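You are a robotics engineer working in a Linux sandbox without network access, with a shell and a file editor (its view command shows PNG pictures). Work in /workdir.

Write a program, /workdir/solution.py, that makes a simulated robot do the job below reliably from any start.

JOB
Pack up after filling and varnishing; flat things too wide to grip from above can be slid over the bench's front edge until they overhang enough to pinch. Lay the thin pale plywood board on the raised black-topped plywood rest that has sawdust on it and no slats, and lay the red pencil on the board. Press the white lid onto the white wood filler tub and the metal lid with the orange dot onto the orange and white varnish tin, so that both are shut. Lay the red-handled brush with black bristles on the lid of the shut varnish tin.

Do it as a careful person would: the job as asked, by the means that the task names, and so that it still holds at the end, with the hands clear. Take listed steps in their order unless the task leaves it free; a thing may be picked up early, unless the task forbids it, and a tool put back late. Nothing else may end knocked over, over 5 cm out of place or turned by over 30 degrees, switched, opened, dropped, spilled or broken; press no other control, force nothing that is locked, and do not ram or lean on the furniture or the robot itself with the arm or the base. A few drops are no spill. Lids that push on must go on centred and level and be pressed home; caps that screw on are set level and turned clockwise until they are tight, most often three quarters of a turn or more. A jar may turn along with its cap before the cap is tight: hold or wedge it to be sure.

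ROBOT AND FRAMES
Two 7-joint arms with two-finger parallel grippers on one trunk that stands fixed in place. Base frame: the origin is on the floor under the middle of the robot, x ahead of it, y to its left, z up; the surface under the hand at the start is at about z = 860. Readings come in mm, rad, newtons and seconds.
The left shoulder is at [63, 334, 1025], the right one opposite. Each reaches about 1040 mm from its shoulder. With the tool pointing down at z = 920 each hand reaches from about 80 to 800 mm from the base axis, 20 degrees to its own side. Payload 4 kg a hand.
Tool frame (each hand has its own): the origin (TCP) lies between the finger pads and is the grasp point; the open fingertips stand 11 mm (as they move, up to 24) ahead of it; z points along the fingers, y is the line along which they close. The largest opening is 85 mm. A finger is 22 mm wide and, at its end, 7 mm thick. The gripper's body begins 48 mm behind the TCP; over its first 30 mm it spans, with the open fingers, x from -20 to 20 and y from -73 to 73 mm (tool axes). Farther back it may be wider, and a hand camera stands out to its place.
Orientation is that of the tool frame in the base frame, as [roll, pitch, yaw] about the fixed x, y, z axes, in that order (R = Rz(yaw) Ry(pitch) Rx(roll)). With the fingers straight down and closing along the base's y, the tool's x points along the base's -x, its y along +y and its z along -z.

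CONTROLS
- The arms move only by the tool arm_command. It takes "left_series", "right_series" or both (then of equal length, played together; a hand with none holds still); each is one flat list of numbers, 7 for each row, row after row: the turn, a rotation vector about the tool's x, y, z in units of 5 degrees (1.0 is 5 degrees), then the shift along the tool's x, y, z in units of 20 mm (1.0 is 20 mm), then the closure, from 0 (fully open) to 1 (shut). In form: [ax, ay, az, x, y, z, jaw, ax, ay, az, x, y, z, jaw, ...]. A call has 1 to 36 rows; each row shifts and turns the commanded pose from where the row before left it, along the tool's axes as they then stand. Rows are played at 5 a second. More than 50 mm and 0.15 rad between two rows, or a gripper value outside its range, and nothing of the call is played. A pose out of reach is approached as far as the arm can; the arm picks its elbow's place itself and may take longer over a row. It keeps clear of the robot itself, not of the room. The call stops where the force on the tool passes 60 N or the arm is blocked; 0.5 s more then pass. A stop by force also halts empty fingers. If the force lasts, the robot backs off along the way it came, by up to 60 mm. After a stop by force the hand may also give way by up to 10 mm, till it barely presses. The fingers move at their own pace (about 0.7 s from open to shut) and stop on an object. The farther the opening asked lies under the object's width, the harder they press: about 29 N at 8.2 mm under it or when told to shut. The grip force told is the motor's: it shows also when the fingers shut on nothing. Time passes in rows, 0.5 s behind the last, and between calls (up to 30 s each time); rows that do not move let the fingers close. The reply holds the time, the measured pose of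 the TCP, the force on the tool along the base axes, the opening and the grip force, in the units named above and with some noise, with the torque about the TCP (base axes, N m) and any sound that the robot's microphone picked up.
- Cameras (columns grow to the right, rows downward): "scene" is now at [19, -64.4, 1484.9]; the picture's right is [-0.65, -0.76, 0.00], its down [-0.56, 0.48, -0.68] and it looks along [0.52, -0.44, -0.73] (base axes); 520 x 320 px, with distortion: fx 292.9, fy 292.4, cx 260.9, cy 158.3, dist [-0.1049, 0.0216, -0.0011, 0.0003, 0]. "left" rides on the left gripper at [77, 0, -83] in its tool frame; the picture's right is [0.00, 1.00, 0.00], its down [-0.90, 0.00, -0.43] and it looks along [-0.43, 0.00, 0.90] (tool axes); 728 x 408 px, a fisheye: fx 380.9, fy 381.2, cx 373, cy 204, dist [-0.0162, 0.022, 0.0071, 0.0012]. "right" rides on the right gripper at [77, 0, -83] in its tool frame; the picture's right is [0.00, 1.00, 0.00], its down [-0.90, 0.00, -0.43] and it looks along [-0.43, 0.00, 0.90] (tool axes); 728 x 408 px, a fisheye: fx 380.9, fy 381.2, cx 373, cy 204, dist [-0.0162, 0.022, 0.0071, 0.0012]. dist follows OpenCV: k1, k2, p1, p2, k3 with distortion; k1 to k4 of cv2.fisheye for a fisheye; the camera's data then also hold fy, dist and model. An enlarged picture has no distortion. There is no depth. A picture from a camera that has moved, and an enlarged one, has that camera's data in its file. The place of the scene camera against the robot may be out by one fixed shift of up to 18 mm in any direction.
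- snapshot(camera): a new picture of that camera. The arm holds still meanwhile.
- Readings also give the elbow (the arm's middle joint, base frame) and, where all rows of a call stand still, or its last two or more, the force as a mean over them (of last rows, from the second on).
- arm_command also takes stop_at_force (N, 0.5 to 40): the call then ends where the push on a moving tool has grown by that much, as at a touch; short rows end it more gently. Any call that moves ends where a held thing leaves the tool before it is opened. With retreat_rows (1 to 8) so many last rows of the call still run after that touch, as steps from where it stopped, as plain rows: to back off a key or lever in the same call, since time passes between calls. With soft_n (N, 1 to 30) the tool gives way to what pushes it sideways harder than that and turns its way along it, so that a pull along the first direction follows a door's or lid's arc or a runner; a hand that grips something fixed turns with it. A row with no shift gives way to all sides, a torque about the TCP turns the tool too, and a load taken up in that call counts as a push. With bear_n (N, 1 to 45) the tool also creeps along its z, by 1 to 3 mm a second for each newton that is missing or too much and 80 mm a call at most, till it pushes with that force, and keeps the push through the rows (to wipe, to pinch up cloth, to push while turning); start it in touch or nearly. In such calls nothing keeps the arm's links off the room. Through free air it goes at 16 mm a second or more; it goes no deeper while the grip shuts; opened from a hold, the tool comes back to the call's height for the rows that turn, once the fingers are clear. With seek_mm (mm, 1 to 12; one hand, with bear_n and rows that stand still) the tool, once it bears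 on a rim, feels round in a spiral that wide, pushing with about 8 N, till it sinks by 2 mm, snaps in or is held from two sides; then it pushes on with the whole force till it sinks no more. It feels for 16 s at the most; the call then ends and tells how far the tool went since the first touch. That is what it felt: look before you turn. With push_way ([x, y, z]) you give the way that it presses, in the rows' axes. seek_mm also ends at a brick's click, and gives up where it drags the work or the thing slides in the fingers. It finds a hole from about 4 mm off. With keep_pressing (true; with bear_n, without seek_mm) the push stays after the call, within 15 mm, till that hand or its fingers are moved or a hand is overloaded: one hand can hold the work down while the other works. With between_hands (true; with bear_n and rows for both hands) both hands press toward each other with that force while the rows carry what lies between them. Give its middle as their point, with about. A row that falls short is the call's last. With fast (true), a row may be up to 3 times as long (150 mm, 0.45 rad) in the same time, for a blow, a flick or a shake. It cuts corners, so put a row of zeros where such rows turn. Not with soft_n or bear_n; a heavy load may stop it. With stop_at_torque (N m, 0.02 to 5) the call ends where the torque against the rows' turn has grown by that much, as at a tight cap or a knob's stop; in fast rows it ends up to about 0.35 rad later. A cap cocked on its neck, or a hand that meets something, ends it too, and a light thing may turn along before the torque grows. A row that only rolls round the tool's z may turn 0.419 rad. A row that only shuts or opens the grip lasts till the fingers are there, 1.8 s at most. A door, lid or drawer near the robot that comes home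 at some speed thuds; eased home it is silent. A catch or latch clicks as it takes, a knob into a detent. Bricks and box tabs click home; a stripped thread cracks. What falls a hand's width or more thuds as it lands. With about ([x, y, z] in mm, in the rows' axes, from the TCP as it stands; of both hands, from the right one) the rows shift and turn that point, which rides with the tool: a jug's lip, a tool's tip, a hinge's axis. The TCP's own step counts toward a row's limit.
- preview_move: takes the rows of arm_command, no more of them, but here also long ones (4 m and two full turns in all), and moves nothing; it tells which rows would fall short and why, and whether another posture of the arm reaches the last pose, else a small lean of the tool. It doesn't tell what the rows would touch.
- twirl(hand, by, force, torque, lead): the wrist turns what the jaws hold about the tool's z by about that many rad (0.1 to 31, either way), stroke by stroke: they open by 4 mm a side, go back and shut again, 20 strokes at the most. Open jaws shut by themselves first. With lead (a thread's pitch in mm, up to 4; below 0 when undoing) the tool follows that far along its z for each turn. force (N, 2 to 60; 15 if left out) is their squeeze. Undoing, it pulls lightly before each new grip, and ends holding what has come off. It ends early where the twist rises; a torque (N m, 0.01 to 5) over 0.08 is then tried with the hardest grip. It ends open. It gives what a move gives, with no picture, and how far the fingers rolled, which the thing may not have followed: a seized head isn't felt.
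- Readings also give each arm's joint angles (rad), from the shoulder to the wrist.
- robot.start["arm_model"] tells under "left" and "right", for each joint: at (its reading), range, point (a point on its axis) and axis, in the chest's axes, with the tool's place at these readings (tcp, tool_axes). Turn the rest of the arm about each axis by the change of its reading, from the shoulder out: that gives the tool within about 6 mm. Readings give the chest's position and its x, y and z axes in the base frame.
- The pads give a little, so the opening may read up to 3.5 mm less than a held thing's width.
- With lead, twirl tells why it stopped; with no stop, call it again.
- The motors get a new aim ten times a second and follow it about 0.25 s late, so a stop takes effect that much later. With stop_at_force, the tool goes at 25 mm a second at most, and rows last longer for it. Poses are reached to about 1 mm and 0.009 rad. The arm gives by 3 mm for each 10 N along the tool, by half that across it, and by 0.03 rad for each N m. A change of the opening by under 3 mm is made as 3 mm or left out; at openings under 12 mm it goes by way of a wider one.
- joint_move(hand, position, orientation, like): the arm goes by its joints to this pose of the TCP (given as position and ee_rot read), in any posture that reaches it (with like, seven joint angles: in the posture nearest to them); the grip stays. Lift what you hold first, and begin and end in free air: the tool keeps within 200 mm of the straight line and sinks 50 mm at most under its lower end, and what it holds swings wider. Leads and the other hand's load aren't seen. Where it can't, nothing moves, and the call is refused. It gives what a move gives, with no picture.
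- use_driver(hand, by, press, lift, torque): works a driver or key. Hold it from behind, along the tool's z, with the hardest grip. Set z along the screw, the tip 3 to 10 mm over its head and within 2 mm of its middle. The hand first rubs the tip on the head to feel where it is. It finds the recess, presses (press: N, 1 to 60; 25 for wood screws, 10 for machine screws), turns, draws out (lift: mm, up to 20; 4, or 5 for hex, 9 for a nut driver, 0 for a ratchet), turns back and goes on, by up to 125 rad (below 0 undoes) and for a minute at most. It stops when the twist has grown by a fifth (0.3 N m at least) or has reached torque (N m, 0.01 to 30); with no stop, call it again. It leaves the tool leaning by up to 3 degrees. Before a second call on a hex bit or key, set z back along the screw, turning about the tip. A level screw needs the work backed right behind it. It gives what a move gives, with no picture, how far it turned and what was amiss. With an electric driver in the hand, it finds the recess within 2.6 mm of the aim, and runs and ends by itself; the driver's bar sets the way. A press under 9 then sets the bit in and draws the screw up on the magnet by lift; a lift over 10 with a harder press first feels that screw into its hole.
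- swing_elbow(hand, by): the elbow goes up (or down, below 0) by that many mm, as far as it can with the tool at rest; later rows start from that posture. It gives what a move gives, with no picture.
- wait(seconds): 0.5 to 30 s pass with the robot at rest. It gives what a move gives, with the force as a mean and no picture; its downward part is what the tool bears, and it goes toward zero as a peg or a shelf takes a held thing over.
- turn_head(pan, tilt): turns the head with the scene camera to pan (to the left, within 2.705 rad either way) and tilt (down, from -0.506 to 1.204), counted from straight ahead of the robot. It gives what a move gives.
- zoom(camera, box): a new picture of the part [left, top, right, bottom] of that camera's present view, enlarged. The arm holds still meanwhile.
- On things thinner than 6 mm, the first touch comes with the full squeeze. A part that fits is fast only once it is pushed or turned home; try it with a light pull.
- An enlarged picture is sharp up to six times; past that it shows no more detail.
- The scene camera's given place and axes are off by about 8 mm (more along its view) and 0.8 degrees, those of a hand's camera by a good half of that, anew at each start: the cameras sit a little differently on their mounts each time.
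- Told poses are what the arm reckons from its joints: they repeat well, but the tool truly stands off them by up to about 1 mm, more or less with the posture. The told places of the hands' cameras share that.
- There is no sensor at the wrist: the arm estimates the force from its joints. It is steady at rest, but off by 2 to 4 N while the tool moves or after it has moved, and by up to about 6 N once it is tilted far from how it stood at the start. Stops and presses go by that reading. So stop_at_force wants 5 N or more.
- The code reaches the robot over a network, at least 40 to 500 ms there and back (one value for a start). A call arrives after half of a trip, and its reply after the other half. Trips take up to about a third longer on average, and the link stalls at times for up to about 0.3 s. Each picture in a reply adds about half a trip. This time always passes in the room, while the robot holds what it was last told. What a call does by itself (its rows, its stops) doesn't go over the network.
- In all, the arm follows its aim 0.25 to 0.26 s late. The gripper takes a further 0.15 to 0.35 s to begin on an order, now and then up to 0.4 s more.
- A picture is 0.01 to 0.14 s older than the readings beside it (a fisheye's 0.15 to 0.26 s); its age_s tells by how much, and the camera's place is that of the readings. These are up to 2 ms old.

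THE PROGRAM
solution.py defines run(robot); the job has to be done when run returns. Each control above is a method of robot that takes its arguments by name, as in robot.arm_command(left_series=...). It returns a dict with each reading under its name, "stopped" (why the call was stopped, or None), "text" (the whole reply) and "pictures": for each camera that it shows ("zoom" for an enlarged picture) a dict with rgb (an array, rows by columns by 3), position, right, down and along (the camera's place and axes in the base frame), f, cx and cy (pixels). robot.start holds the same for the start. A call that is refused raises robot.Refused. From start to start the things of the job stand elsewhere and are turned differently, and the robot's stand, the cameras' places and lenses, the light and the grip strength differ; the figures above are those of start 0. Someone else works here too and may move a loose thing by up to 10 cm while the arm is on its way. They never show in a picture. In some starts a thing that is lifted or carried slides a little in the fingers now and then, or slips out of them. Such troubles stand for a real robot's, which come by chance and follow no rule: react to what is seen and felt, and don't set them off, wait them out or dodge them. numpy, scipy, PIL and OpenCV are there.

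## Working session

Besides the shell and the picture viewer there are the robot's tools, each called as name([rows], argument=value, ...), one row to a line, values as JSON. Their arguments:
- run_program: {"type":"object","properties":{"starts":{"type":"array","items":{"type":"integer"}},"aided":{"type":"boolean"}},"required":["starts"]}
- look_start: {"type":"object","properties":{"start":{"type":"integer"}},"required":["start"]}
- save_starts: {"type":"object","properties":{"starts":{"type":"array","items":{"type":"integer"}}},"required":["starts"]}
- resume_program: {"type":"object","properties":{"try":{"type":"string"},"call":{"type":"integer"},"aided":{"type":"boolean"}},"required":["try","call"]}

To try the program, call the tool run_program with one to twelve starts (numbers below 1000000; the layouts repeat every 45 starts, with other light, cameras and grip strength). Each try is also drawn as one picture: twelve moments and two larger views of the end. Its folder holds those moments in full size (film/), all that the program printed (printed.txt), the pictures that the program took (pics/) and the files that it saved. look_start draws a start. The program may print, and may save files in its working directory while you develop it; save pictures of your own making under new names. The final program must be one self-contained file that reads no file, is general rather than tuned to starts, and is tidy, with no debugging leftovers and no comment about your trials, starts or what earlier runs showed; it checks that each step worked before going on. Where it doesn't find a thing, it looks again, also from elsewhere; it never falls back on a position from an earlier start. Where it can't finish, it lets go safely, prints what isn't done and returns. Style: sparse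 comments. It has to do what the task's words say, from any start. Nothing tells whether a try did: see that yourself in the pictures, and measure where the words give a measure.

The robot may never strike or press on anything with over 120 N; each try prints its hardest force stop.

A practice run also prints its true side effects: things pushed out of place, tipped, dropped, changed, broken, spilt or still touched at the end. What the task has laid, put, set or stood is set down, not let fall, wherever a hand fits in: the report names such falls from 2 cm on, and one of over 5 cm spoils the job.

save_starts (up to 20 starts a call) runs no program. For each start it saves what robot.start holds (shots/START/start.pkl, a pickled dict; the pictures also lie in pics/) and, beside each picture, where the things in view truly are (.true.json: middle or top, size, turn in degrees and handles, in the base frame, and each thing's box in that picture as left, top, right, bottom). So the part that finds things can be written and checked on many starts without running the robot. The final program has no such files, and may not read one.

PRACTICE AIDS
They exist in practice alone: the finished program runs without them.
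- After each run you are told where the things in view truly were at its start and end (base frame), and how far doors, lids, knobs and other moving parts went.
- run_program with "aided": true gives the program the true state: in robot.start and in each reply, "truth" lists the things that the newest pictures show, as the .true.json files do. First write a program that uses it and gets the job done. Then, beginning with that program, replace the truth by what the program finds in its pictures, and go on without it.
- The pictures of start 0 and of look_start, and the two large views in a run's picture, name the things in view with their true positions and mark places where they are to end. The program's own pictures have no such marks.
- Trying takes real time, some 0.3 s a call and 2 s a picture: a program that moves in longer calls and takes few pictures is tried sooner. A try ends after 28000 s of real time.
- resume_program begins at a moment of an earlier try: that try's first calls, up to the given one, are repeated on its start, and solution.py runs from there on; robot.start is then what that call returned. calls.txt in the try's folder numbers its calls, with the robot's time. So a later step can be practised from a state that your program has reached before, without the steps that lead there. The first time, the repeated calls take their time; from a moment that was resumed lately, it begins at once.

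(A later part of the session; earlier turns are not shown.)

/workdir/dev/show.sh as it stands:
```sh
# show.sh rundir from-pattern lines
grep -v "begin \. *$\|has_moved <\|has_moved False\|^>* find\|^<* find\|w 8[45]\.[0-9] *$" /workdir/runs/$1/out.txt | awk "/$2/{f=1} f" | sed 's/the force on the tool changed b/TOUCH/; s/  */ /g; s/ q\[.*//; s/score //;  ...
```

run_program(starts=[186,189,190,192,193,194,195,196,208,209,211,212], aided=true)

```text
start 186: the program ran to its end; ended at 763 s after 429 calls; force stops 0; side effects: none; picture: runs/028_start186/film.png
truly, at the start (base frame, mm): plywood shim middle [654.0, 62.0, 864.0], turned -90.0 degrees; left plywood rest top [560.0, 330.0, 970.0], turned -90.0 degrees; wood filler tub middle [731.0, -106.0, 917.0], turned -105.0 degrees; wood varnish tin middle [809.0, -386.0, 918.0], turned 122.0 degrees; glue brush middle [666.0, -335.0, 867.0], turned -93.0 degrees; lid middle [510.0, -270.0, 862.0], turned -90.0 degrees; pencil middle [640.0, -110.0, 864.0], turned -90.0 degrees; spare clamp pad middle [675.0, 187.0, 974.0], turned -65.0 degrees; filler tub lid middle [510.0, -100.0, 865.0], turned -90.0 degrees; sanded pine slat middle [513.0, -652.0, 1000.0], turned -90.0 degrees; sanded pine slat middle [484.0, -652.0, 980.0], turned -90.0 degrees
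truly, at the end (base frame, mm): plywood shim middle [568.0, 323.0, 974.0], turned -57.0 degrees; left plywood rest top [560.0, 330.0, 970.0], turned -90.0 degrees; wood filler tub middle [732.0, -106.0, 917.0], turned -105.0 degrees; wood varnish tin middle [809.0, -386.0, 918.0], turned 122.0 degrees; glue brush middle [802.0, -380.0, 987.0], turned -43.0 degrees; lid middle [807.0, -383.0, 979.0], turned -119.0 degrees; pencil middle [577.0, 327.0, 983.0], turned -146.0 degrees
truly, parts that move: toolbox latch turns from 0 (shut) to 100 (open) degrees: 0 at the start, 0 to 0 on the way, 0 at the end; white spray bottle trigger turns from 0 (shut) to 22 (open) degrees: -0 at the start, -0 to -0 on the way, -0 at the end; bar clamp jaw slides from -16 (shut) to 227 (open) mm: -0.6 at the start, -0.6 to -0.6 on the way, -0.6 at the end; bar clamp jaw slides from -10 (shut) to 230 (open) mm: -0.6 at the start, -0.6 to -0.6 on the way, -0.6 at the end; toolbox handle turns from 0 (shut) to 90 (open) degrees: -0 at the start, -0 to -0 on the way, -0 at the end; toolbox lid turns from 0 (shut) to 105 (open) degrees: -0 at the start, -0 to -0 on the way, -0 at the end; bar clamp screw handle turns from -180 (shut) to 1440 (open) degrees: 0 at the start, 0 to 0 on the way, 0 at the end; bar clamp screw handle turns from -180 (shut) to 1440 (open) degrees: 0 at the start, 0 to 0 on the way, 0 at the end

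start 189: the program ran to its end; ended at 874 s after 467 calls; force stops 0; side effects: none; picture: runs/028_start189/film.png
truly, at the start (base frame, mm): plywood shim middle [654.0, 112.0, 864.0], turned -90.0 degrees; left plywood rest top [560.0, 380.0, 970.0], turned -90.0 degrees; wood filler tub middle [716.0, -57.0, 917.0], turned 73.0 degrees; wood varnish tin middle [864.0, -374.0, 918.0], turned -165.0 degrees; glue brush middle [694.0, -268.0, 867.0], turned -34.0 degrees; lid middle [510.0, -220.0, 862.0], turned -90.0 degrees; pencil middle [640.0, -60.0, 864.0], turned -90.0 degrees; spare clamp pad middle [675.0, 238.0, 974.0], turned -65.0 degrees; filler tub lid middle [510.0, -50.0, 865.0], turned -90.0 degrees; sanded pine slat middle [514.0, -602.0, 1000.0], turned -90.0 degrees; sanded pine slat middle [484.0, -602.0, 980.0], turned -90.0 degrees; rough cut pine slat middle [543.0, -608.0, 1020.0], turned -90.0 degrees; sanded pine slat middle [526.0, -605.0, 980.0], turned -90.0 degrees; white pail middle [780.0, 278.0, 903.0], turned -90.0 degrees; rough cut pine slat middle [585.0, -604.0, 1020.0], turned -90.0 degrees; sanded pine slat middle [555.0, -611.0, 1000.0], turned -90.0 degrees
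truly, at the end (base frame, mm): plywood shim middle [564.0, 370.0, 974.0], turned -58.0 degrees; left plywood rest top [560.0, 380.0, 970.0], turned -90.0 degrees; wood filler tub middle [742.0, -119.0, 917.0], turned 67.0 degrees; wood varnish tin middle [864.0, -374.0, 918.0], turned -165.0 degrees; glue brush middle [855.0, -368.0, 987.0], turned -44.0 degrees; lid middle [861.0, -373.0, 979.0], turned -91.0 degrees; pencil middle [559.0, 365.0, 983.0], turned 31.0 degrees
truly, parts that move: toolbox latch turns from 0 (shut) to 100 (open) degrees: 0 at the start, 0 to 0 on the way, 0 at the end; toolbox handle turns from 0 (shut) to 90 (open) degrees: -0 at the start, -0 to -0 on the way, -0 at the end; blue spray bottle trigger turns from 0 (shut) to 22 (open) degrees: -0 at the start, -0 to -0 on the way, -0 at the end; bar clamp jaw slides from -16 (shut) to 227 (open) mm: -0.6 at the start, -0.6 to -0.6 on the way, -0.6 at the end; bar clamp jaw slides from -10 (shut) to 230 (open) mm: -0.6 at the start, -0.6 to -0.6 on the way, -0.6 at the end; white spray bottle trigger turns from 0 (shut) to 22 (open) degrees: -0 at the start, -0 to -0 on the way, -0 at the end

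start 190: the program ran to its end; ended at 691 s after 416 calls; force stops 0; side effects: none; picture: runs/028_start190/film.png
truly, at the start (base frame, mm): plywood shim middle [604.0, 112.0, 864.0], turned -90.0 degrees; left plywood rest top [510.0, 380.0, 970.0], turned -90.0 degrees; wood filler tub middle [763.0, -58.0, 917.0], turned -102.0 degrees; wood varnish tin middle [745.0, -331.0, 918.0], turned -90.0 degrees; glue brush middle [588.0, -285.0, 867.0], turned 56.0 degrees; lid middle [460.0, -220.0, 862.0], turned -90.0 degrees; pencil middle [443.0, -143.0, 864.0], turned -176.0 degrees; filler tub lid middle [460.0, -50.0, 865.0], turned -90.0 degrees; spare clamp pad middle [625.0, 238.0, 974.0], turned -65.0 degrees; sanded pine slat middle [464.0, -602.0, 1000.0], turned -90.0 degrees; sanded pine slat middle [434.0, -602.0, 980.0], turned -90.0 degrees; rough cut pine slat middle [493.0, -608.0, 1020.0], turned -90.0 degrees; sanded pine slat middle [476.0, -605.0, 980.0], turned -90.0 degrees; rough cut pine slat middle [535.0, -604.0, 1020.0], turned -90.0 degrees; sanded pine slat middle [505.0, -611.0, 1000.0], turned -90.0 degrees; sanded pine slat middle [517.0, -602.0, 980.0], turned -90.0 degrees
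truly, at the end (base frame, mm): plywood shim middle [514.0, 376.0, 974.0], turned -60.0 degrees; left plywood rest top [510.0, 380.0, 970.0], turned -90.0 degrees; wood filler tub middle [766.0, -58.0, 917.0], turned -102.0 degrees; wood varnish tin middle [745.0, -331.0, 918.0], turned -90.0 degrees; glue brush middle [739.0, -329.0, 987.0], turned 25.0 degrees; lid middle [743.0, -328.0, 979.0], turned -107.0 degrees; pencil middle [520.0, 378.0, 983.0], turned -150.0 degrees; sanded pine slat middle [434.0, -602.0, 980.0], turned -90.0 degrees; sanded pine slat middle [464.0, -602.0, 1000.0], turned -90.0 degrees
truly, parts that move: toolbox latch turns from 0 (shut) to 100 (open) degrees: 0 at the start, 0 to 0 on the way, 0 at the end; toolbox handle turns from 0 (shut) to 90 (open) degrees: -0 at the start, -0 to -0 on the way, -0 at the end; toolbox lid turns from 0 (shut) to 105 (open) degrees: -0 at the start, -0 to -0 on the way, -0 at the end; bar clamp jaw slides from -16 (shut) to 227 (open) mm: -0.6 at the start, -0.6 to -0.6 on the way, -0.6 at the end; bar clamp jaw slides from -10 (shut) to 230 (open) mm: -0.6 at the start, -0.6 to -0.6 on the way, -0.6 at the end; bar clamp screw handle turns from -180 (shut) to 1440 (open) degrees: 0 at the start, 0 to 0 on the way, 0 at the end; bar clamp screw handle turns from -180 (shut) to 1440 (open) degrees: 0 at the start, 0 to 0 on the way, 0 at the end; bar clamp screw handle turns from -180 (shut) to 1440 (open) degrees: 0 at the start, 0 to 0 on the way, 0 at the end

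start 192: the program ran to its end; ended at 944 s after 488 calls; force stops 0; side effects: none; picture: runs/028_start192/film.png
truly, at the start (base frame, mm): plywood shim middle [554.0, 12.0, 864.0], turned -90.0 degrees; left plywood rest top [460.0, 280.0, 970.0], turned -90.0 degrees; wood filler tub middle [727.0, -210.0, 917.0], turned 101.0 degrees; wood varnish tin middle [676.0, -384.0, 918.0], turned 138.0 degrees; glue brush middle [540.0, -350.0, 867.0], turned -90.0 degrees; lid middle [410.0, -320.0, 862.0], turned -90.0 degrees; pencil middle [567.0, -216.0, 864.0], turned 173.0 degrees; spare clamp pad middle [575.0, 138.0, 974.0], turned -65.0 degrees; filler tub lid middle [410.0, -150.0, 865.0], turned -90.0 degrees; white pail middle [680.0, 178.0, 903.0], turned -90.0 degrees; sanded pine slat middle [414.0, -702.0, 1000.0], turned -90.0 degrees; rough cut pine slat middle [443.0, -708.0, 1020.0], turned -90.0 degrees; sanded pine slat middle [384.0, -702.0, 980.0], turned -90.0 degrees
truly, at the end (base frame, mm): plywood shim middle [461.0, 281.0, 974.0], turned -56.0 degrees; left plywood rest top [460.0, 280.0, 970.0], turned -90.0 degrees; wood filler tub middle [729.0, -210.0, 917.0], turned 101.0 degrees; wood varnish tin middle [676.0, -384.0, 918.0], turned 138.0 degrees; glue brush middle [672.0, -381.0, 987.0], turned -43.0 degrees; lid middle [675.0, -382.0, 979.0], turned -88.0 degrees; pencil middle [466.0, 284.0, 983.0], turned -146.0 degrees; sanded pine slat middle [384.0, -702.0, 980.0], turned -90.0 degrees; sanded pine slat middle [414.0, -702.0, 1000.0], turned -90.0 degrees; rough cut pine slat middle [443.0, -708.0, 1020.0], turned -90.0 degrees; sanded pine slat middle [426.0, -705.0, 980.0], turned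 -90.0 degrees; sanded pine slat middle [455.0, -711.0, 1000.0], turned -90.0 degrees; rough cut pine slat middle [485.0, -704.0, 1020.0], turned -90.0 degrees; sanded pine slat middle [467.0, -702.0, 980.0], turned -90.0 degrees
truly, parts that move: toolbox latch turns from 0 (shut) to 100 (open) degrees: 0 at the start, 0 to 0 on the way, 0 at the end; toolbox handle turns from 0 (shut) to 90 (open) degrees: -0 at the start, -0 to -0 on the way, -0 at the end; blue spray bottle trigger turns from 0 (shut) to 22 (open) degrees: -0 at the start, -0 to -0 on the way, -0 at the end; white spray bottle trigger turns from 0 (shut) to 22 (open) degrees: -0 at the start, -0 to -0 on the way, -0 at the end; toolbox lid turns from 0 (shut) to 105 (open) degrees: -0 at the start, -0 to -0 on the way, -0 at the end; bar clamp jaw slides from -16 (shut) to 227 (open) mm: -0.6 at the start, -0.6 to -0.6 on the way, -0.6 at the end; bar clamp jaw slides from -10 (shut) to 230 (open) mm: -0.6 at the start, -0.6 to -0.6 on the way, -0.6 at the end; bar clamp screw handle turns from -180 (shut) to 1440 (open) degrees: 0 at the start, 0 to 0 on the way, 0 at the end

start 193: the program ran to its end; ended at 800 s after 420 calls; force stops 0; side effects: none; picture: runs/028_start193/film.png
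truly, at the start (base frame, mm): plywood shim middle [604.0, 62.0, 864.0], turned -90.0 degrees; left plywood rest top [510.0, 330.0, 970.0], turned -90.0 degrees; wood filler tub middle [746.0, -117.0, 917.0], turned 89.0 degrees; wood varnish tin middle [728.0, -489.0, 918.0], turned -5.0 degrees; glue brush middle [624.0, -336.0, 867.0], turned 94.0 degrees; lid middle [460.0, -270.0, 862.0], turned -90.0 degrees; pencil middle [545.0, -201.0, 864.0], turned 104.0 degrees; spare clamp pad middle [625.0, 188.0, 974.0], turned -65.0 degrees; filler tub lid middle [460.0, -100.0, 865.0], turned -90.0 degrees; sanded pine slat middle [464.0, -652.0, 1000.0], turned -90.0 degrees; sanded pine slat middle [434.0, -652.0, 980.0], turned -90.0 degrees; rough cut pine slat middle [493.0, -658.0, 1020.0], turned -90.0 degrees
truly, at the end (base frame, mm): plywood shim middle [515.0, 325.0, 974.0], turned -58.0 degrees; left plywood rest top [510.0, 330.0, 970.0], turned -90.0 degrees; wood filler tub middle [746.0, -117.0, 917.0], turned 89.0 degrees; wood varnish tin middle [728.0, -489.0, 918.0], turned -5.0 degrees; glue brush middle [726.0, -488.0, 988.0], turned 3.0 degrees; lid middle [728.0, -489.0, 979.0], turned -136.0 degrees; pencil middle [521.0, 327.0, 983.0], turned -148.0 degrees; sanded pine slat middle [434.0, -652.0, 980.0], turned -90.0 degrees; sanded pine slat middle [464.0, -652.0, 1000.0], turned -90.0 degrees; rough cut pine slat middle [493.0, -658.0, 1020.0], turned -90.0 degrees
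truly, parts that move: toolbox latch turns from 0 (shut) to 100 (open) degrees: 0 at the start, 0 to 0 on the way, 0 at the end; toolbox handle turns from 0 (shut) to 90 (open) degrees: -0 at the start, -0 to -0 on the way, -0 at the end; blue spray bottle trigger turns from 0 (shut) to 22 (open) degrees: -0 at the start, -0 to -0 on the way, -0 at the end; white spray bottle trigger turns from 0 (shut) to 22 (open) degrees: -0 at the start, -0 to -0 on the way, -0 at the end; toolbox lid turns from 0 (shut) to 105 (open) degrees: -0 at the start, -0 to -0 on the way, -0 at the end; bar clamp jaw slides from -16 (shut) to 227 (open) mm: -0.6 at the start, -0.6 to -0.6 on the way, -0.6 at the end; bar clamp jaw slides from -10 (shut) to 230 (open) mm: -0.6 at the start, -0.6 to -0.6 on the way, -0.6 at the end; bar clamp screw handle turns from -180 (shut) to 1440 (open) degrees: 0 at the start, 0 to 0 on the way, 0 at the end

start 194: the program ran to its end; ended at 823 s after 465 calls; force stops 0; side effects: none; picture: runs/028_start194/film.png
truly, at the start (base frame, mm): plywood shim middle [554.0, 112.0, 864.0], turned -90.0 degrees; left plywood rest top [460.0, 380.0, 970.0], turned -90.0 degrees; wood filler tub middle [649.0, -167.0, 917.0], turned -158.0 degrees; wood varnish tin middle [667.0, -369.0, 918.0], turned 177.0 degrees; glue brush middle [523.0, -273.0, 867.0], turned 84.0 degrees; lid middle [410.0, -220.0, 862.0], turned -90.0 degrees; pencil middle [513.0, -80.0, 864.0], turned -87.0 degrees; spare clamp pad middle [575.0, 237.0, 974.0], turned -65.0 degrees; filler tub lid middle [410.0, -50.0, 865.0], turned -90.0 degrees; sanded pine slat middle [413.0, -602.0, 1000.0], turned -90.0 degrees; rough cut pine slat middle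 [443.0, -608.0, 1020.0], turned -90.0 degrees; sanded pine slat middle [384.0, -602.0, 980.0], turned -90.0 degrees; rough cut pine slat middle [484.0, -604.0, 1020.0], turned -90.0 degrees; white pail middle [680.0, 278.0, 903.0], turned -90.0 degrees; sanded pine slat middle [425.0, -606.0, 980.0], turned -90.0 degrees; sanded pine slat middle [455.0, -611.0, 1000.0], turned -90.0 degrees
truly, at the end (base frame, mm): plywood shim middle [459.0, 363.0, 974.0], turned -60.0 degrees; left plywood rest top [460.0, 380.0, 970.0], turned -90.0 degrees; wood filler tub middle [650.0, -168.0, 917.0], turned -158.0 degrees; wood varnish tin middle [667.0, -369.0, 918.0], turned 177.0 degrees; glue brush middle [670.0, -370.0, 988.0], turned 133.0 degrees; lid middle [667.0, -369.0, 979.0], turned -82.0 degrees; pencil middle [456.0, 361.0, 983.0], turned 28.0 degrees; sanded pine slat middle [384.0, -602.0, 980.0], turned -90.0 degrees; sanded pine slat middle [413.0, -602.0, 1000.0], turned -90.0 degrees; rough cut pine slat middle [443.0, -608.0, 1020.0], turned -90.0 degrees; sanded pine slat middle [425.0, -606.0, 980.0], turned -90.0 degrees; sanded pine slat middle [455.0, -611.0, 1000.0], turned -90.0 degrees; rough cut pine slat middle [484.0, -604.0, 1020.0], turned -90.0 degrees; sanded pine slat middle [467.0, -602.0, 980.0], turned -90.0 degrees
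truly, parts that move: toolbox latch turns from 0 (shut) to 100 (open) degrees: 0 at the start, 0 to 0 on the way, 0 at the end; white spray bottle trigger turns from 0 (shut) to 22 (open) degrees: -0 at the start, -0 to -0 on the way, -0 at the end; blue spray bottle trigger turns from 0 (shut) to 22 (open) degrees: -0 at the start, -0 to -0 on the way, -0 at the end; bar clamp jaw slides from -16 (shut) to 227 (open) mm: -0.6 at the start, -0.6 to -0.6 on the way, -0.6 at the end; toolbox handle turns from 0 (shut) to 90 (open) degrees: -0 at the start, -0 to -0 on the way, -0 at the end; toolbox lid turns from 0 (shut) to 105 (open) degrees: -0 at the start, -0 to -0 on the way, -0 at the end; bar clamp screw handle turns from -180 (shut) to 1440 (open) degrees: 0 at the start, 0 to 0 on the way, 0 at the end; bar clamp screw handle turns from -180 (shut) to 1440 (open) degrees: 0 at the start, 0 to 0 on the way, 0 at the end

start 195: the program ran to its end; ended at 817 s after 477 calls; force stops 0; side effects: none; picture: runs/028_start195/film.png
truly, at the start (base frame, mm): plywood shim middle [561.0, 48.0, 864.0], turned -84.0 degrees; left plywood rest top [460.0, 330.0, 970.0], turned -90.0 degrees; wood filler tub middle [691.0, -169.0, 917.0], turned 16.0 degrees; wood varnish tin middle [664.0, -401.0, 918.0], turned 96.0 degrees; glue brush middle [474.0, -389.0, 867.0], turned -15.0 degrees; lid middle [410.0, -270.0, 862.0], turned -90.0 degrees; pencil middle [562.0, -145.0, 864.0], turned 132.0 degrees; spare clamp pad middle [575.0, 187.0, 974.0], turned -65.0 degrees; filler tub lid middle [410.0, -100.0, 865.0], turned -90.0 degrees; sanded pine slat middle [413.0, -652.0, 1000.0], turned -90.0 degrees; rough cut pine slat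 middle [443.0, -658.0, 1020.0], turned -90.0 degrees; white pail middle [680.0, 228.0, 903.0], turned -90.0 degrees; sanded pine slat middle [384.0, -652.0, 980.0], turned -90.0 degrees; rough cut pine slat middle [484.0, -654.0, 1020.0], turned -90.0 degrees; sanded pine slat middle [425.0, -656.0, 980.0], turned -90.0 degrees; sanded pine slat middle [455.0, -661.0, 1000.0], turned -90.0 degrees
truly, at the end (base frame, mm): plywood shim middle [457.0, 322.0, 974.0], turned -56.0 degrees; left plywood rest top [460.0, 330.0, 970.0], turned -90.0 degrees; wood filler tub middle [692.0, -169.0, 917.0], turned 16.0 degrees; wood varnish tin middle [664.0, -401.0, 918.0], turned 96.0 degrees; glue brush middle [661.0, -398.0, 987.0], turned -26.0 degrees; lid middle [664.0, -400.0, 979.0], turned -104.0 degrees; pencil middle [463.0, 325.0, 983.0], turned -145.0 degrees; sanded pine slat middle [384.0, -652.0, 980.0], turned -90.0 degrees; sanded pine slat middle [413.0, -652.0, 1000.0], turned -90.0 degrees; rough cut pine slat middle [443.0, -658.0, 1020.0], turned -90.0 degrees; sanded pine slat middle [425.0, -656.0, 980.0], turned -90.0 degrees; sanded pine slat middle [455.0, -661.0, 1000.0], turned -90.0 degrees; rough cut pine slat middle [484.0, -654.0, 1020.0], turned -90.0 degrees; sanded pine slat middle [467.0, -652.0, 980.0], turned -90.0 degrees
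truly, parts that move: toolbox latch turns from 0 (shut) to 100 (open) degrees: 0 at the start, 0 to 0 on the way, 0 at the end; blue spray bottle trigger turns from 0 (shut) to 22 (open) degrees: -0 at the start, -0 to -0 on the way, -0 at the end; toolbox handle turns from 0 (shut) to 90 (open) degrees: -0 at the start, -0 to -0 on the way, -0 at the end; bar clamp screw handle turns from -180 (shut) to 1440 (open) degrees: 0 at the start, 0 to 0 on the way, 0 at the end; bar clamp jaw slides from -16 (shut) to 227 (open) mm: -0.6 at the start, -0.6 to -0.6 on the way, -0.6 at the end; toolbox lid turns from 0 (shut) to 105 (open) degrees: -0 at the start, -0 to -0 on the way, -0 at the end; bar clamp jaw slides from -10 (shut) to 230 (open) mm: -0.6 at the start, -0.6 to -0.6 on the way, -0.6 at the end; bar clamp screw handle turns from -180 (shut) to 1440 (open) degrees: 0 at the start, 0 to 0 on the way, 0 at the end

start 196: the program ran to its end; ended at 761 s after 452 calls; force stops 0; side effects: none; picture: runs/028_start196/film.png
truly, at the start (base frame, mm): plywood shim middle [654.0, 112.0, 864.0], turned -90.0 degrees; left plywood rest top [560.0, 380.0, 970.0], turned -90.0 degrees; wood filler tub middle [736.0, -112.0, 917.0], turned 169.0 degrees; wood varnish tin middle [711.0, -245.0, 918.0], turned 13.0 degrees; glue brush middle [780.0, -433.0, 867.0], turned 65.0 degrees; lid middle [510.0, -220.0, 862.0], turned -90.0 degrees; pencil middle [613.0, -84.0, 864.0], turned -69.0 degrees; filler tub lid middle [510.0, -50.0, 865.0], turned -90.0 degrees; alcohol bottle cap middle [760.0, 525.0, 1014.0], turned -55.0 degrees
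truly, at the end (base frame, mm): plywood shim middle [565.0, 374.0, 974.0], turned -58.0 degrees; left plywood rest top [560.0, 380.0, 970.0], turned -90.0 degrees; wood filler tub middle [737.0, -112.0, 917.0], turned 169.0 degrees; wood varnish tin middle [711.0, -245.0, 918.0], turned 13.0 degrees; glue brush middle [701.0, -246.0, 987.0], turned 9.0 degrees; lid middle [707.0, -246.0, 979.0], turned -92.0 degrees; pencil middle [561.0, 372.0, 983.0], turned 32.0 degrees
truly, parts that move: toolbox handle turns from 0 (shut) to 90 (open) degrees: -0 at the start, -0 to -0 on the way, -0 at the end; toolbox latch turns from 0 (shut) to 100 (open) degrees: 0 at the start, 0 to 0 on the way, 0 at the end; toolbox lid turns from 0 (shut) to 105 (open) degrees: -0 at the start, -0 to -0 on the way, -0 at the end; white spray bottle trigger turns from 0 (shut) to 22 (open) degrees: -0 at the start, -0 to -0 on the way, -0 at the end; bar clamp jaw slides from -16 (shut) to 227 (open) mm: -0.6 at the start, -0.6 to -0.6 on the way, -0.6 at the end; bar clamp jaw slides from -10 (shut) to 230 (open) mm: -0.6 at the start, -0.6 to -0.6 on the way, -0.6 at the end; bar clamp screw handle turns from -180 (shut) to 1440 (open) degrees: 0 at the start, 0 to 0 on the way, 0 at the end

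start 208: the program ran to its end; ended at 838 s after 503 calls; force stops 0; side effects: none; picture: runs/028_start208/film.png
truly, at the start (base frame, mm): plywood shim middle [554.0, 62.0, 864.0], turned -90.0 degrees; left plywood rest top [460.0, 330.0, 970.0], turned -90.0 degrees; wood filler tub middle [673.0, -144.0, 917.0], turned 129.0 degrees; wood varnish tin middle [728.0, -468.0, 918.0], turned -135.0 degrees; glue brush middle [540.0, -300.0, 867.0], turned -90.0 degrees; lid middle [410.0, -270.0, 862.0], turned -90.0 degrees; pencil middle [540.0, -110.0, 864.0], turned -90.0 degrees; spare clamp pad middle [575.0, 187.0, 974.0], turned -65.0 degrees; filler tub lid middle [410.0, -100.0, 865.0], turned -90.0 degrees; sanded pine slat middle [413.0, -652.0, 1000.0], turned -90.0 degrees; rough cut pine slat middle [443.0, -658.0, 1020.0], turned -90.0 degrees; sanded pine slat middle [384.0, -652.0, 980.0], turned -90.0 degrees; rough cut pine slat middle [484.0, -654.0, 1020.0], turned -90.0 degrees; sanded pine slat middle [425.0, -656.0, 980.0], turned -90.0 degrees; sanded pine slat middle [455.0, -661.0, 1000.0], turned -90.0 degrees; sanded pine slat middle [467.0, -652.0, 980.0], turned -90.0 degrees
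truly, at the end (base frame, mm): plywood shim middle [464.0, 321.0, 974.0], turned -59.0 degrees; left plywood rest top [460.0, 330.0, 970.0], turned -90.0 degrees; wood filler tub middle [674.0, -144.0, 917.0], turned 129.0 degrees; wood varnish tin middle [728.0, -468.0, 918.0], turned -135.0 degrees; glue brush middle [728.0, -467.0, 988.0], turned -40.0 degrees; lid middle [728.0, -468.0, 979.0], turned -103.0 degrees; pencil middle [472.0, 324.0, 983.0], turned -149.0 degrees; sanded pine slat middle [384.0, -652.0, 980.0], turned -90.0 degrees; sanded pine slat middle [413.0, -652.0, 1000.0], turned -90.0 degrees; rough cut pine slat middle [443.0, -658.0, 1020.0], turned -90.0 degrees; sanded pine slat middle [425.0, -656.0, 980.0], turned -90.0 degrees; sanded pine slat middle [455.0, -661.0, 1000.0], turned -90.0 degrees; rough cut pine slat middle [484.0, -654.0, 1020.0], turned -90.0 degrees; sanded pine slat middle [467.0, -652.0, 980.0], turned -90.0 degrees
truly, parts that move: white spray bottle trigger turns from 0 (shut) to 22 (open) degrees: -0 at the start, -0 to -0 on the way, -0 at the end; toolbox latch turns from 0 (shut) to 100 (open) degrees: 0 at the start, 0 to 0 on the way, 0 at the end; blue spray bottle trigger turns from 0 (shut) to 22 (open) degrees: -0 at the start, -0 to -0 on the way, -0 at the end; toolbox handle turns from 0 (shut) to 90 (open) degrees: -0 at the start, -0 to -0 on the way, -0 at the end; toolbox lid turns from 0 (shut) to 105 (open) degrees: -0 at the start, -0 to -0 on the way, -0 at the end; bar clamp jaw slides from -10 (shut) to 230 (open) mm: -0.6 at the start, -0.6 to -0.6 on the way, -0.6 at the end; bar clamp jaw slides from -16 (shut) to 227 (open) mm: -0.6 at the start, -0.6 to -0.6 on the way, -0.6 at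 the end; bar clamp screw handle turns from -180 (shut) to 1440 (open) degrees: 0 at the start, 0 to 0 on the way, 0 at the end

start 209: the program ran to its end; ended at 827 s after 447 calls; force stops 0; side effects: none; picture: runs/028_start209/film.png
truly, at the start (base frame, mm): plywood shim middle [554.0, 112.0, 864.0], turned -90.0 degrees; left plywood rest top [460.0, 380.0, 970.0], turned -90.0 degrees; wood filler tub middle [674.0, -112.0, 917.0], turned -126.0 degrees; wood varnish tin middle [693.0, -285.0, 918.0], turned 140.0 degrees; glue brush middle [540.0, -250.0, 867.0], turned -90.0 degrees; lid middle [410.0, -220.0, 862.0], turned -90.0 degrees; pencil middle [516.0, -60.0, 864.0], turned 100.0 degrees; spare clamp pad middle [575.0, 237.0, 974.0], turned -65.0 degrees; filler tub lid middle [410.0, -50.0, 865.0], turned -90.0 degrees; white pail middle [680.0, 278.0, 903.0], turned -90.0 degrees; grey shop rag middle [798.0, 84.0, 874.0], its own corners [[724.0, 145.0, 880.0], [777.0, 85.0, 861.0], [835.0, -2.0, 861.0], [874.0, 118.0, 872.0]], 40% lying open
truly, at the end (base frame, mm): plywood shim middle [463.0, 374.0, 974.0], turned -58.0 degrees; left plywood rest top [460.0, 380.0, 970.0], turned -90.0 degrees; wood filler tub middle [676.0, -112.0, 917.0], turned -126.0 degrees; wood varnish tin middle [693.0, -285.0, 918.0], turned 140.0 degrees; glue brush middle [690.0, -284.0, 987.0], turned -61.0 degrees; lid middle [692.0, -285.0, 979.0], turned -89.0 degrees; pencil middle [460.0, 372.0, 983.0], turned 32.0 degrees; sanded pine slat middle [384.0, -602.0, 980.0], turned -90.0 degrees; sanded pine slat middle [413.0, -602.0, 1000.0], turned -90.0 degrees; rough cut pine slat middle [443.0, -608.0, 1020.0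], turned -90.0 degrees; sanded pine slat middle [425.0, -606.0, 980.0], turned -90.0 degrees; sanded pine slat middle [455.0, -611.0, 1000.0], turned -90.0 degrees; rough cut pine slat middle [484.0, -604.0, 1020.0], turned -90.0 degrees; sanded pine slat middle [467.0, -602.0, 980.0], turned -90.0 degrees
truly, parts that move: toolbox latch turns from 0 (shut) to 100 (open) degrees: 0 at the start, 0 to 0 on the way, 0 at the end; blue spray bottle trigger turns from 0 (shut) to 22 (open) degrees: -0 at the start, -0 to -0 on the way, -0 at the end; toolbox handle turns from 0 (shut) to 90 (open) degrees: -0 at the start, -0 to -0 on the way, -0 at the end; toolbox lid turns from 0 (shut) to 105 (open) degrees: -0 at the start, -0 to -0 on the way, -0 at the end; bar clamp jaw slides from -16 (shut) to 227 (open) mm: -0.6 at the start, -0.6 to -0.6 on the way, -0.6 at the end; bar clamp jaw slides from -10 (shut) to 230 (open) mm: -0.6 at the start, -0.6 to -0.6 on the way, -0.6 at the end; bar clamp screw handle turns from -180 (shut) to 1440 (open) degrees: 0 at the start, 0 to 0 on the way, 0 at the end

start 211: the program ran to its end; ended at 679 s after 412 calls; force stops 0; side effects: none; picture: runs/028_start211/film.png
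truly, at the start (base frame, mm): plywood shim middle [554.0, 12.0, 864.0], turned -90.0 degrees; left plywood rest top [460.0, 280.0, 970.0], turned -90.0 degrees; wood filler tub middle [666.0, -288.0, 917.0], turned -126.0 degrees; wood varnish tin middle [710.0, -424.0, 918.0], turned 107.0 degrees; glue brush middle [537.0, -394.0, 867.0], turned 110.0 degrees; lid middle [410.0, -320.0, 862.0], turned -90.0 degrees; pencil middle [523.0, -151.0, 864.0], turned 63.0 degrees; spare clamp pad middle [575.0, 138.0, 974.0], turned -65.0 degrees; sanded pine slat middle [414.0, -702.0, 1000.0], turned -90.0 degrees; rough cut pine slat middle [443.0, -708.0, 1020.0], turned -90.0 degrees; sanded pine slat middle [384.0, -702.0, 980.0], turned -90.0 degrees; filler tub lid middle [410.0, -150.0, 865.0], turned -90.0 degrees; rough cut pine slat middle [485.0, -704.0, 1020.0], turned -90.0 degrees; sanded pine slat middle [426.0, -705.0, 980.0], turned -90.0 degrees; sanded pine slat middle [455.0, -711.0, 1000.0], turned -90.0 degrees; sanded pine slat middle [467.0, -702.0, 980.0], turned -90.0 degrees
truly, at the end (base frame, mm): plywood shim middle [463.0, 277.0, 974.0], turned -57.0 degrees; left plywood rest top [460.0, 280.0, 970.0], turned -90.0 degrees; wood filler tub middle [669.0, -289.0, 917.0], turned -125.0 degrees; wood varnish tin middle [710.0, -424.0, 918.0], turned 107.0 degrees; glue brush middle [710.0, -428.0, 987.0], turned 119.0 degrees; lid middle [708.0, -422.0, 979.0], turned -86.0 degrees; pencil middle [455.0, 272.0, 983.0], turned 32.0 degrees; sanded pine slat middle [384.0, -702.0, 980.0], turned -90.0 degrees; sanded pine slat middle [414.0, -702.0, 1000.0], turned -90.0 degrees; rough cut pine slat middle [443.0, -708.0, 1020.0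], turned -90.0 degrees; sanded pine slat middle [426.0, -705.0, 980.0], turned -90.0 degrees; sanded pine slat middle [455.0, -711.0, 1000.0], turned -90.0 degrees; rough cut pine slat middle [485.0, -704.0, 1020.0], turned -90.0 degrees; sanded pine slat middle [467.0, -702.0, 980.0], turned -90.0 degrees
truly, parts that move: toolbox latch turns from 0 (shut) to 100 (open) degrees: 0 at the start, 0 to 0 on the way, 0 at the end; toolbox handle turns from 0 (shut) to 90 (open) degrees: -0 at the start, -0 to -0 on the way, -0 at the end; blue spray bottle trigger turns from 0 (shut) to 22 (open) degrees: -0 at the start, -0 to -0 on the way, -0 at the end; white spray bottle trigger turns from 0 (shut) to 22 (open) degrees: -0 at the start, -0 to -0 on the way, -0 at the end; toolbox lid turns from 0 (shut) to 105 (open) degrees: -0 at the start, -0 to -0 on the way, -0 at the end; bar clamp jaw slides from -16 (shut) to 227 (open) mm: -0.6 at the start, -0.6 to -0.6 on the way, -0.6 at the end; bar clamp jaw slides from -10 (shut) to 230 (open) mm: -0.6 at the start, -0.6 to -0.6 on the way, -0.6 at the end; bar clamp screw handle turns from -180 (shut) to 1440 (open) degrees: 0 at the start, 0 to 0 on the way, 0 at the end

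start 212: the program ran to its end; ended at 572 s after 397 calls; force stops 0; side effects: none; picture: runs/028_start212/film.png
truly, at the start (base frame, mm): plywood shim middle [604.0, 62.0, 864.0], turned -90.0 degrees; left plywood rest top [510.0, 330.0, 970.0], turned -90.0 degrees; wood filler tub middle [665.0, -81.0, 917.0], turned 95.0 degrees; wood varnish tin middle [748.0, -328.0, 918.0], turned 155.0 degrees; glue brush middle [573.0, -301.0, 867.0], turned -110.0 degrees; lid middle [460.0, -270.0, 862.0], turned -90.0 degrees; pencil middle [643.0, -172.0, 864.0], turned -175.0 degrees; toolbox handle middle [717.0, 658.0, 1072.0], turned to -0.0 degrees (shut 0.0, open 90.0); toolbox latch middle [713.0, 593.0, 1009.0], turned to 0.0 degrees (shut 0.0, open 100.0); alcohol bottle cap middle [710.0, 475.0, 1014.0], turned -55.0 degrees; toolbox lid middle [719.0, 700.0, 1049.0], turned to -0.0 degrees (shut 0.0, open 105.0); rubbing alcohol bottle middle [710.0, 475.0, 939.0], turned -55.0 degrees; black toolbox middle [719.0, 700.0, 927.0], turned -4.0 degrees; filler tub lid middle [460.0, -100.0, 865.0], turned -90.0 degrees; blue spray bottle trigger middle [825.0, 520.0, 1056.0], turned to -0.0 degrees (shut 0.0, open 22.0); blue spray bottle middle [794.0, 513.0, 976.0], turned -166.0 degrees
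truly, at the end (base frame, mm): plywood shim middle [515.0, 325.0, 974.0], turned -58.0 degrees; left plywood rest top [510.0, 330.0, 970.0], turned -90.0 degrees; wood filler tub middle [665.0, -81.0, 917.0], turned 95.0 degrees; wood varnish tin middle [748.0, -328.0, 918.0], turned 155.0 degrees; glue brush middle [573.0, -301.0, 867.0], turned -110.0 degrees; lid middle [460.0, -270.0, 862.0], turned -90.0 degrees; pencil middle [519.0, 329.0, 983.0], turned -150.0 degrees; sanded pine slat middle [434.0, -652.0, 980.0], turned -90.0 degrees; sanded pine slat middle [464.0, -652.0, 1000.0], turned -90.0 degrees; rough cut pine slat middle [493.0, -658.0, 1020.0], turned -90.0 degrees; sanded pine slat middle [476.0, -655.0, 980.0], turned -90.0 degrees
truly, parts that move: toolbox handle turns from 0 (shut) to 90 (open) degrees: -0 at the start, -0 to -0 on the way, -0 at the end; toolbox latch turns from 0 (shut) to 100 (open) degrees: 0 at the start, 0 to 0 on the way, 0 at the end; toolbox lid turns from 0 (shut) to 105 (open) degrees: -0 at the start, -0 to -0 on the way, -0 at the end; blue spray bottle trigger turns from 0 (shut) to 22 (open) degrees: -0 at the start, -0 to -0 on the way, -0 at the end; white spray bottle trigger turns from 0 (shut) to 22 (open) degrees: -0 at the start, -0 to -0 on the way, -0 at the end; bar clamp jaw slides from -16 (shut) to 227 (open) mm: -0.6 at the start, -0.6 to -0.6 on the way, -0.6 at the end; bar clamp jaw slides from -10 (shut) to 230 (open) mm: -0.6 at the start, -0.6 to -0.6 on the way, -0.6 at the end; bar clamp screw handle turns from -180 (shut) to 1440 (open) degrees: 0 at the start, 0 to 0 on the way, 0 at the end
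Not done: lay the pencil on the board, shut the filler tub, shut the varnish tin, lay the brush on the tin (the pencil is no longer where it was seen).
```

```bash
cd /workdir; sh dev/show.sh 028_start212 "take_aim.*" 200 | awk '/lay_pencil/{f=1} f' | grep -v "SEE.*scene r16 <\(brush\|white\|metal\|tub\|tin\)" | sed -n 18,62p; for r in runs/028*; do echo -n "${r##*t}:$(grep -c 'HEARD snap' $r/out.txt)/$(grep -c '^! ' $r/out.txt) "; done
```

```text
 TRUE pencil 518 327 1072 -146 15
>>> take_aim (left cost 0.51 z[ 0.7 0.1 -0.7]
 SEE 204 left r50 <pencil 517.8 325.3 34 z1070> 0.66 0.46 off 2.1 err [-0.2 -1.7 2. ]
 TRUE pencil 518 327 1073 -146 15
 SEE 205 left r16 <board 515.0 323.7 32 z970> 0.83 0.50 off 0.6 err [-0. -1.3 0.5]
 206 349s a l [ 508.2 319.7 1096.7] F [-0.6 -0.6 0.7] w 6.7 
 TRUE pencil 520 328 1074 -147 15
<<< take_aim [[[ 507.3 319.1 1005. ] .] <pencil 515.3 324.0 32 z979>] cpu0.3
 207 353s a l [ 508.6 320. 1043.3] F [-0.6 0.6 1.6] w 0.0 stop=5.0 the held thing left the tool; t 
 TRUE pencil 519 329 983 -150 18
!! pick_and_lay Slipped it slipped out of the fingers
! lay_pencil Slipped it slipped out of the fingers
> let_go
 208 355s a l [ 508.4 319.9 1043.1] F [-0.6 0.9 1.4] w 19.9 
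> refresh
 212 364s j l [ 701.1 470.3 1713.5] F [3.4 1.1 1. ] w 19.9 LIKE [ 2.4 -1.1 0.5 0.8 1.7 0.4 -1.4] [ 2.1 -0.7 1.6 0.9 1.5 -0.3 -2.5]
<<< begin (left cost 0.15 z[ 0.4 -0. -0.9]
 SEE 219 left r40 <pencil 521.1 327.5 30 z1070> 0.61 1.00 off 3.3 err [ 2.1 -1.5 91. ]
<<< begin (left cost 0.38 z[ 0.5 -0.4 -0.8]
 SEE 226 left r40 <board 513.1 322.9 32 z970> 0.38 0.92 off 2.5 err [-1.9 -2.1 0.5]
 SEE 227 left r600 <board 478.9 166.6 -48 z860> 0.24 0.31 off 274.1 err [ -36.1 -158.4 -109.5]
 SEE 227 left r600 <board 515.3 324.0 31 z970> 0.50 0.92 off 28.9 err [ 0.3 -1. 0.5]
<<< begin (left cost 0.03 z[ 0.5 -0.4 -0.8]
 SEE 230 left r40 <board 506.0 318.4 32 z970> 0.50 0.90 off 11.0 err [-9. -6.6 0.5]
> lay_pencil
<<< begin (left cost 0.11 z[ 0.4 -0. -0.9]
 SEE 233 left r40 <pencil 517.6 325.5 31 z1070> 0.63 1.00 off 1.8 err [-1.4 -3.5 91. ]
>> pick_and_lay <pencil 517.6 325.5 31 z1070> . <board 506.0 318.4 32 z970>
 237 396s a l [ 517.5 325.4 1170.3] F [-1.3 -0.1 -0.5] w 29.3 
<<< begin (left cost 0.17 z[ 0. 0. -1.]
 238 398s a l [ 517.6 325.7 1117.6] F [-0.2 -0.5 -0.4] w 29.3 
 SEE 239 left r16 <pencil 531.1 335.3 30 z1070> 0.38 1.00 off 6.0 err [12.1 6.3 91. ] near 0.30 1.00
 240 400s a l [ 517.7 325.5 1097.8] F [-0.1 -1.4 -0.7] w 29.3 stop=7.0 
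 241 402s a l [ 517.7 326.2 1091.1] F [-0.4 -1.9 -0.2] w 29.3 stop=5.0 
 242 403s a l [ 517.8 326.2 1092.8] F [-1.4 -1.6 -1.1] w 29.3 
 SEE 243 left r16 <pencil 533.6 336.5 30 z1070> 0.33 1.00 off 6.4 err [14.6 7.5 91. ] near 0.25 1.00
 SEE 244 scene r16 <pencil 514.1 311.3 25 z1070> 0.20 0.50 off 13.0 err [ -4.9 -17.7 91. ] near 0.12 0.62
<<< has_moved True cpu0.2
 245 406s a l [ 517.8 325.6 1170.1] F [-0.5 -0.5 -2. ] w 29.3 
!! pick_and_lay Moved the pencil is no longer where it was seen
! lay_pencil Moved the pencil is no longer where it was seen
> let_go
> refresh
<<< begin (left cost 0.12 z[ 0.3 0.2 -0.9]
 SEE 250 left r40 <pencil 527.6 330.3 31 z1070> 0.63 1.00 off 4.5 err [ 8.6 1.3 91. ]
186:2/0 189:2/1 190:2/0 192:2/1 193:2/0 194:2/0 195:2/0 196:2/0 208:2/1 209:2/0 211:2/0 212:0/8 
```

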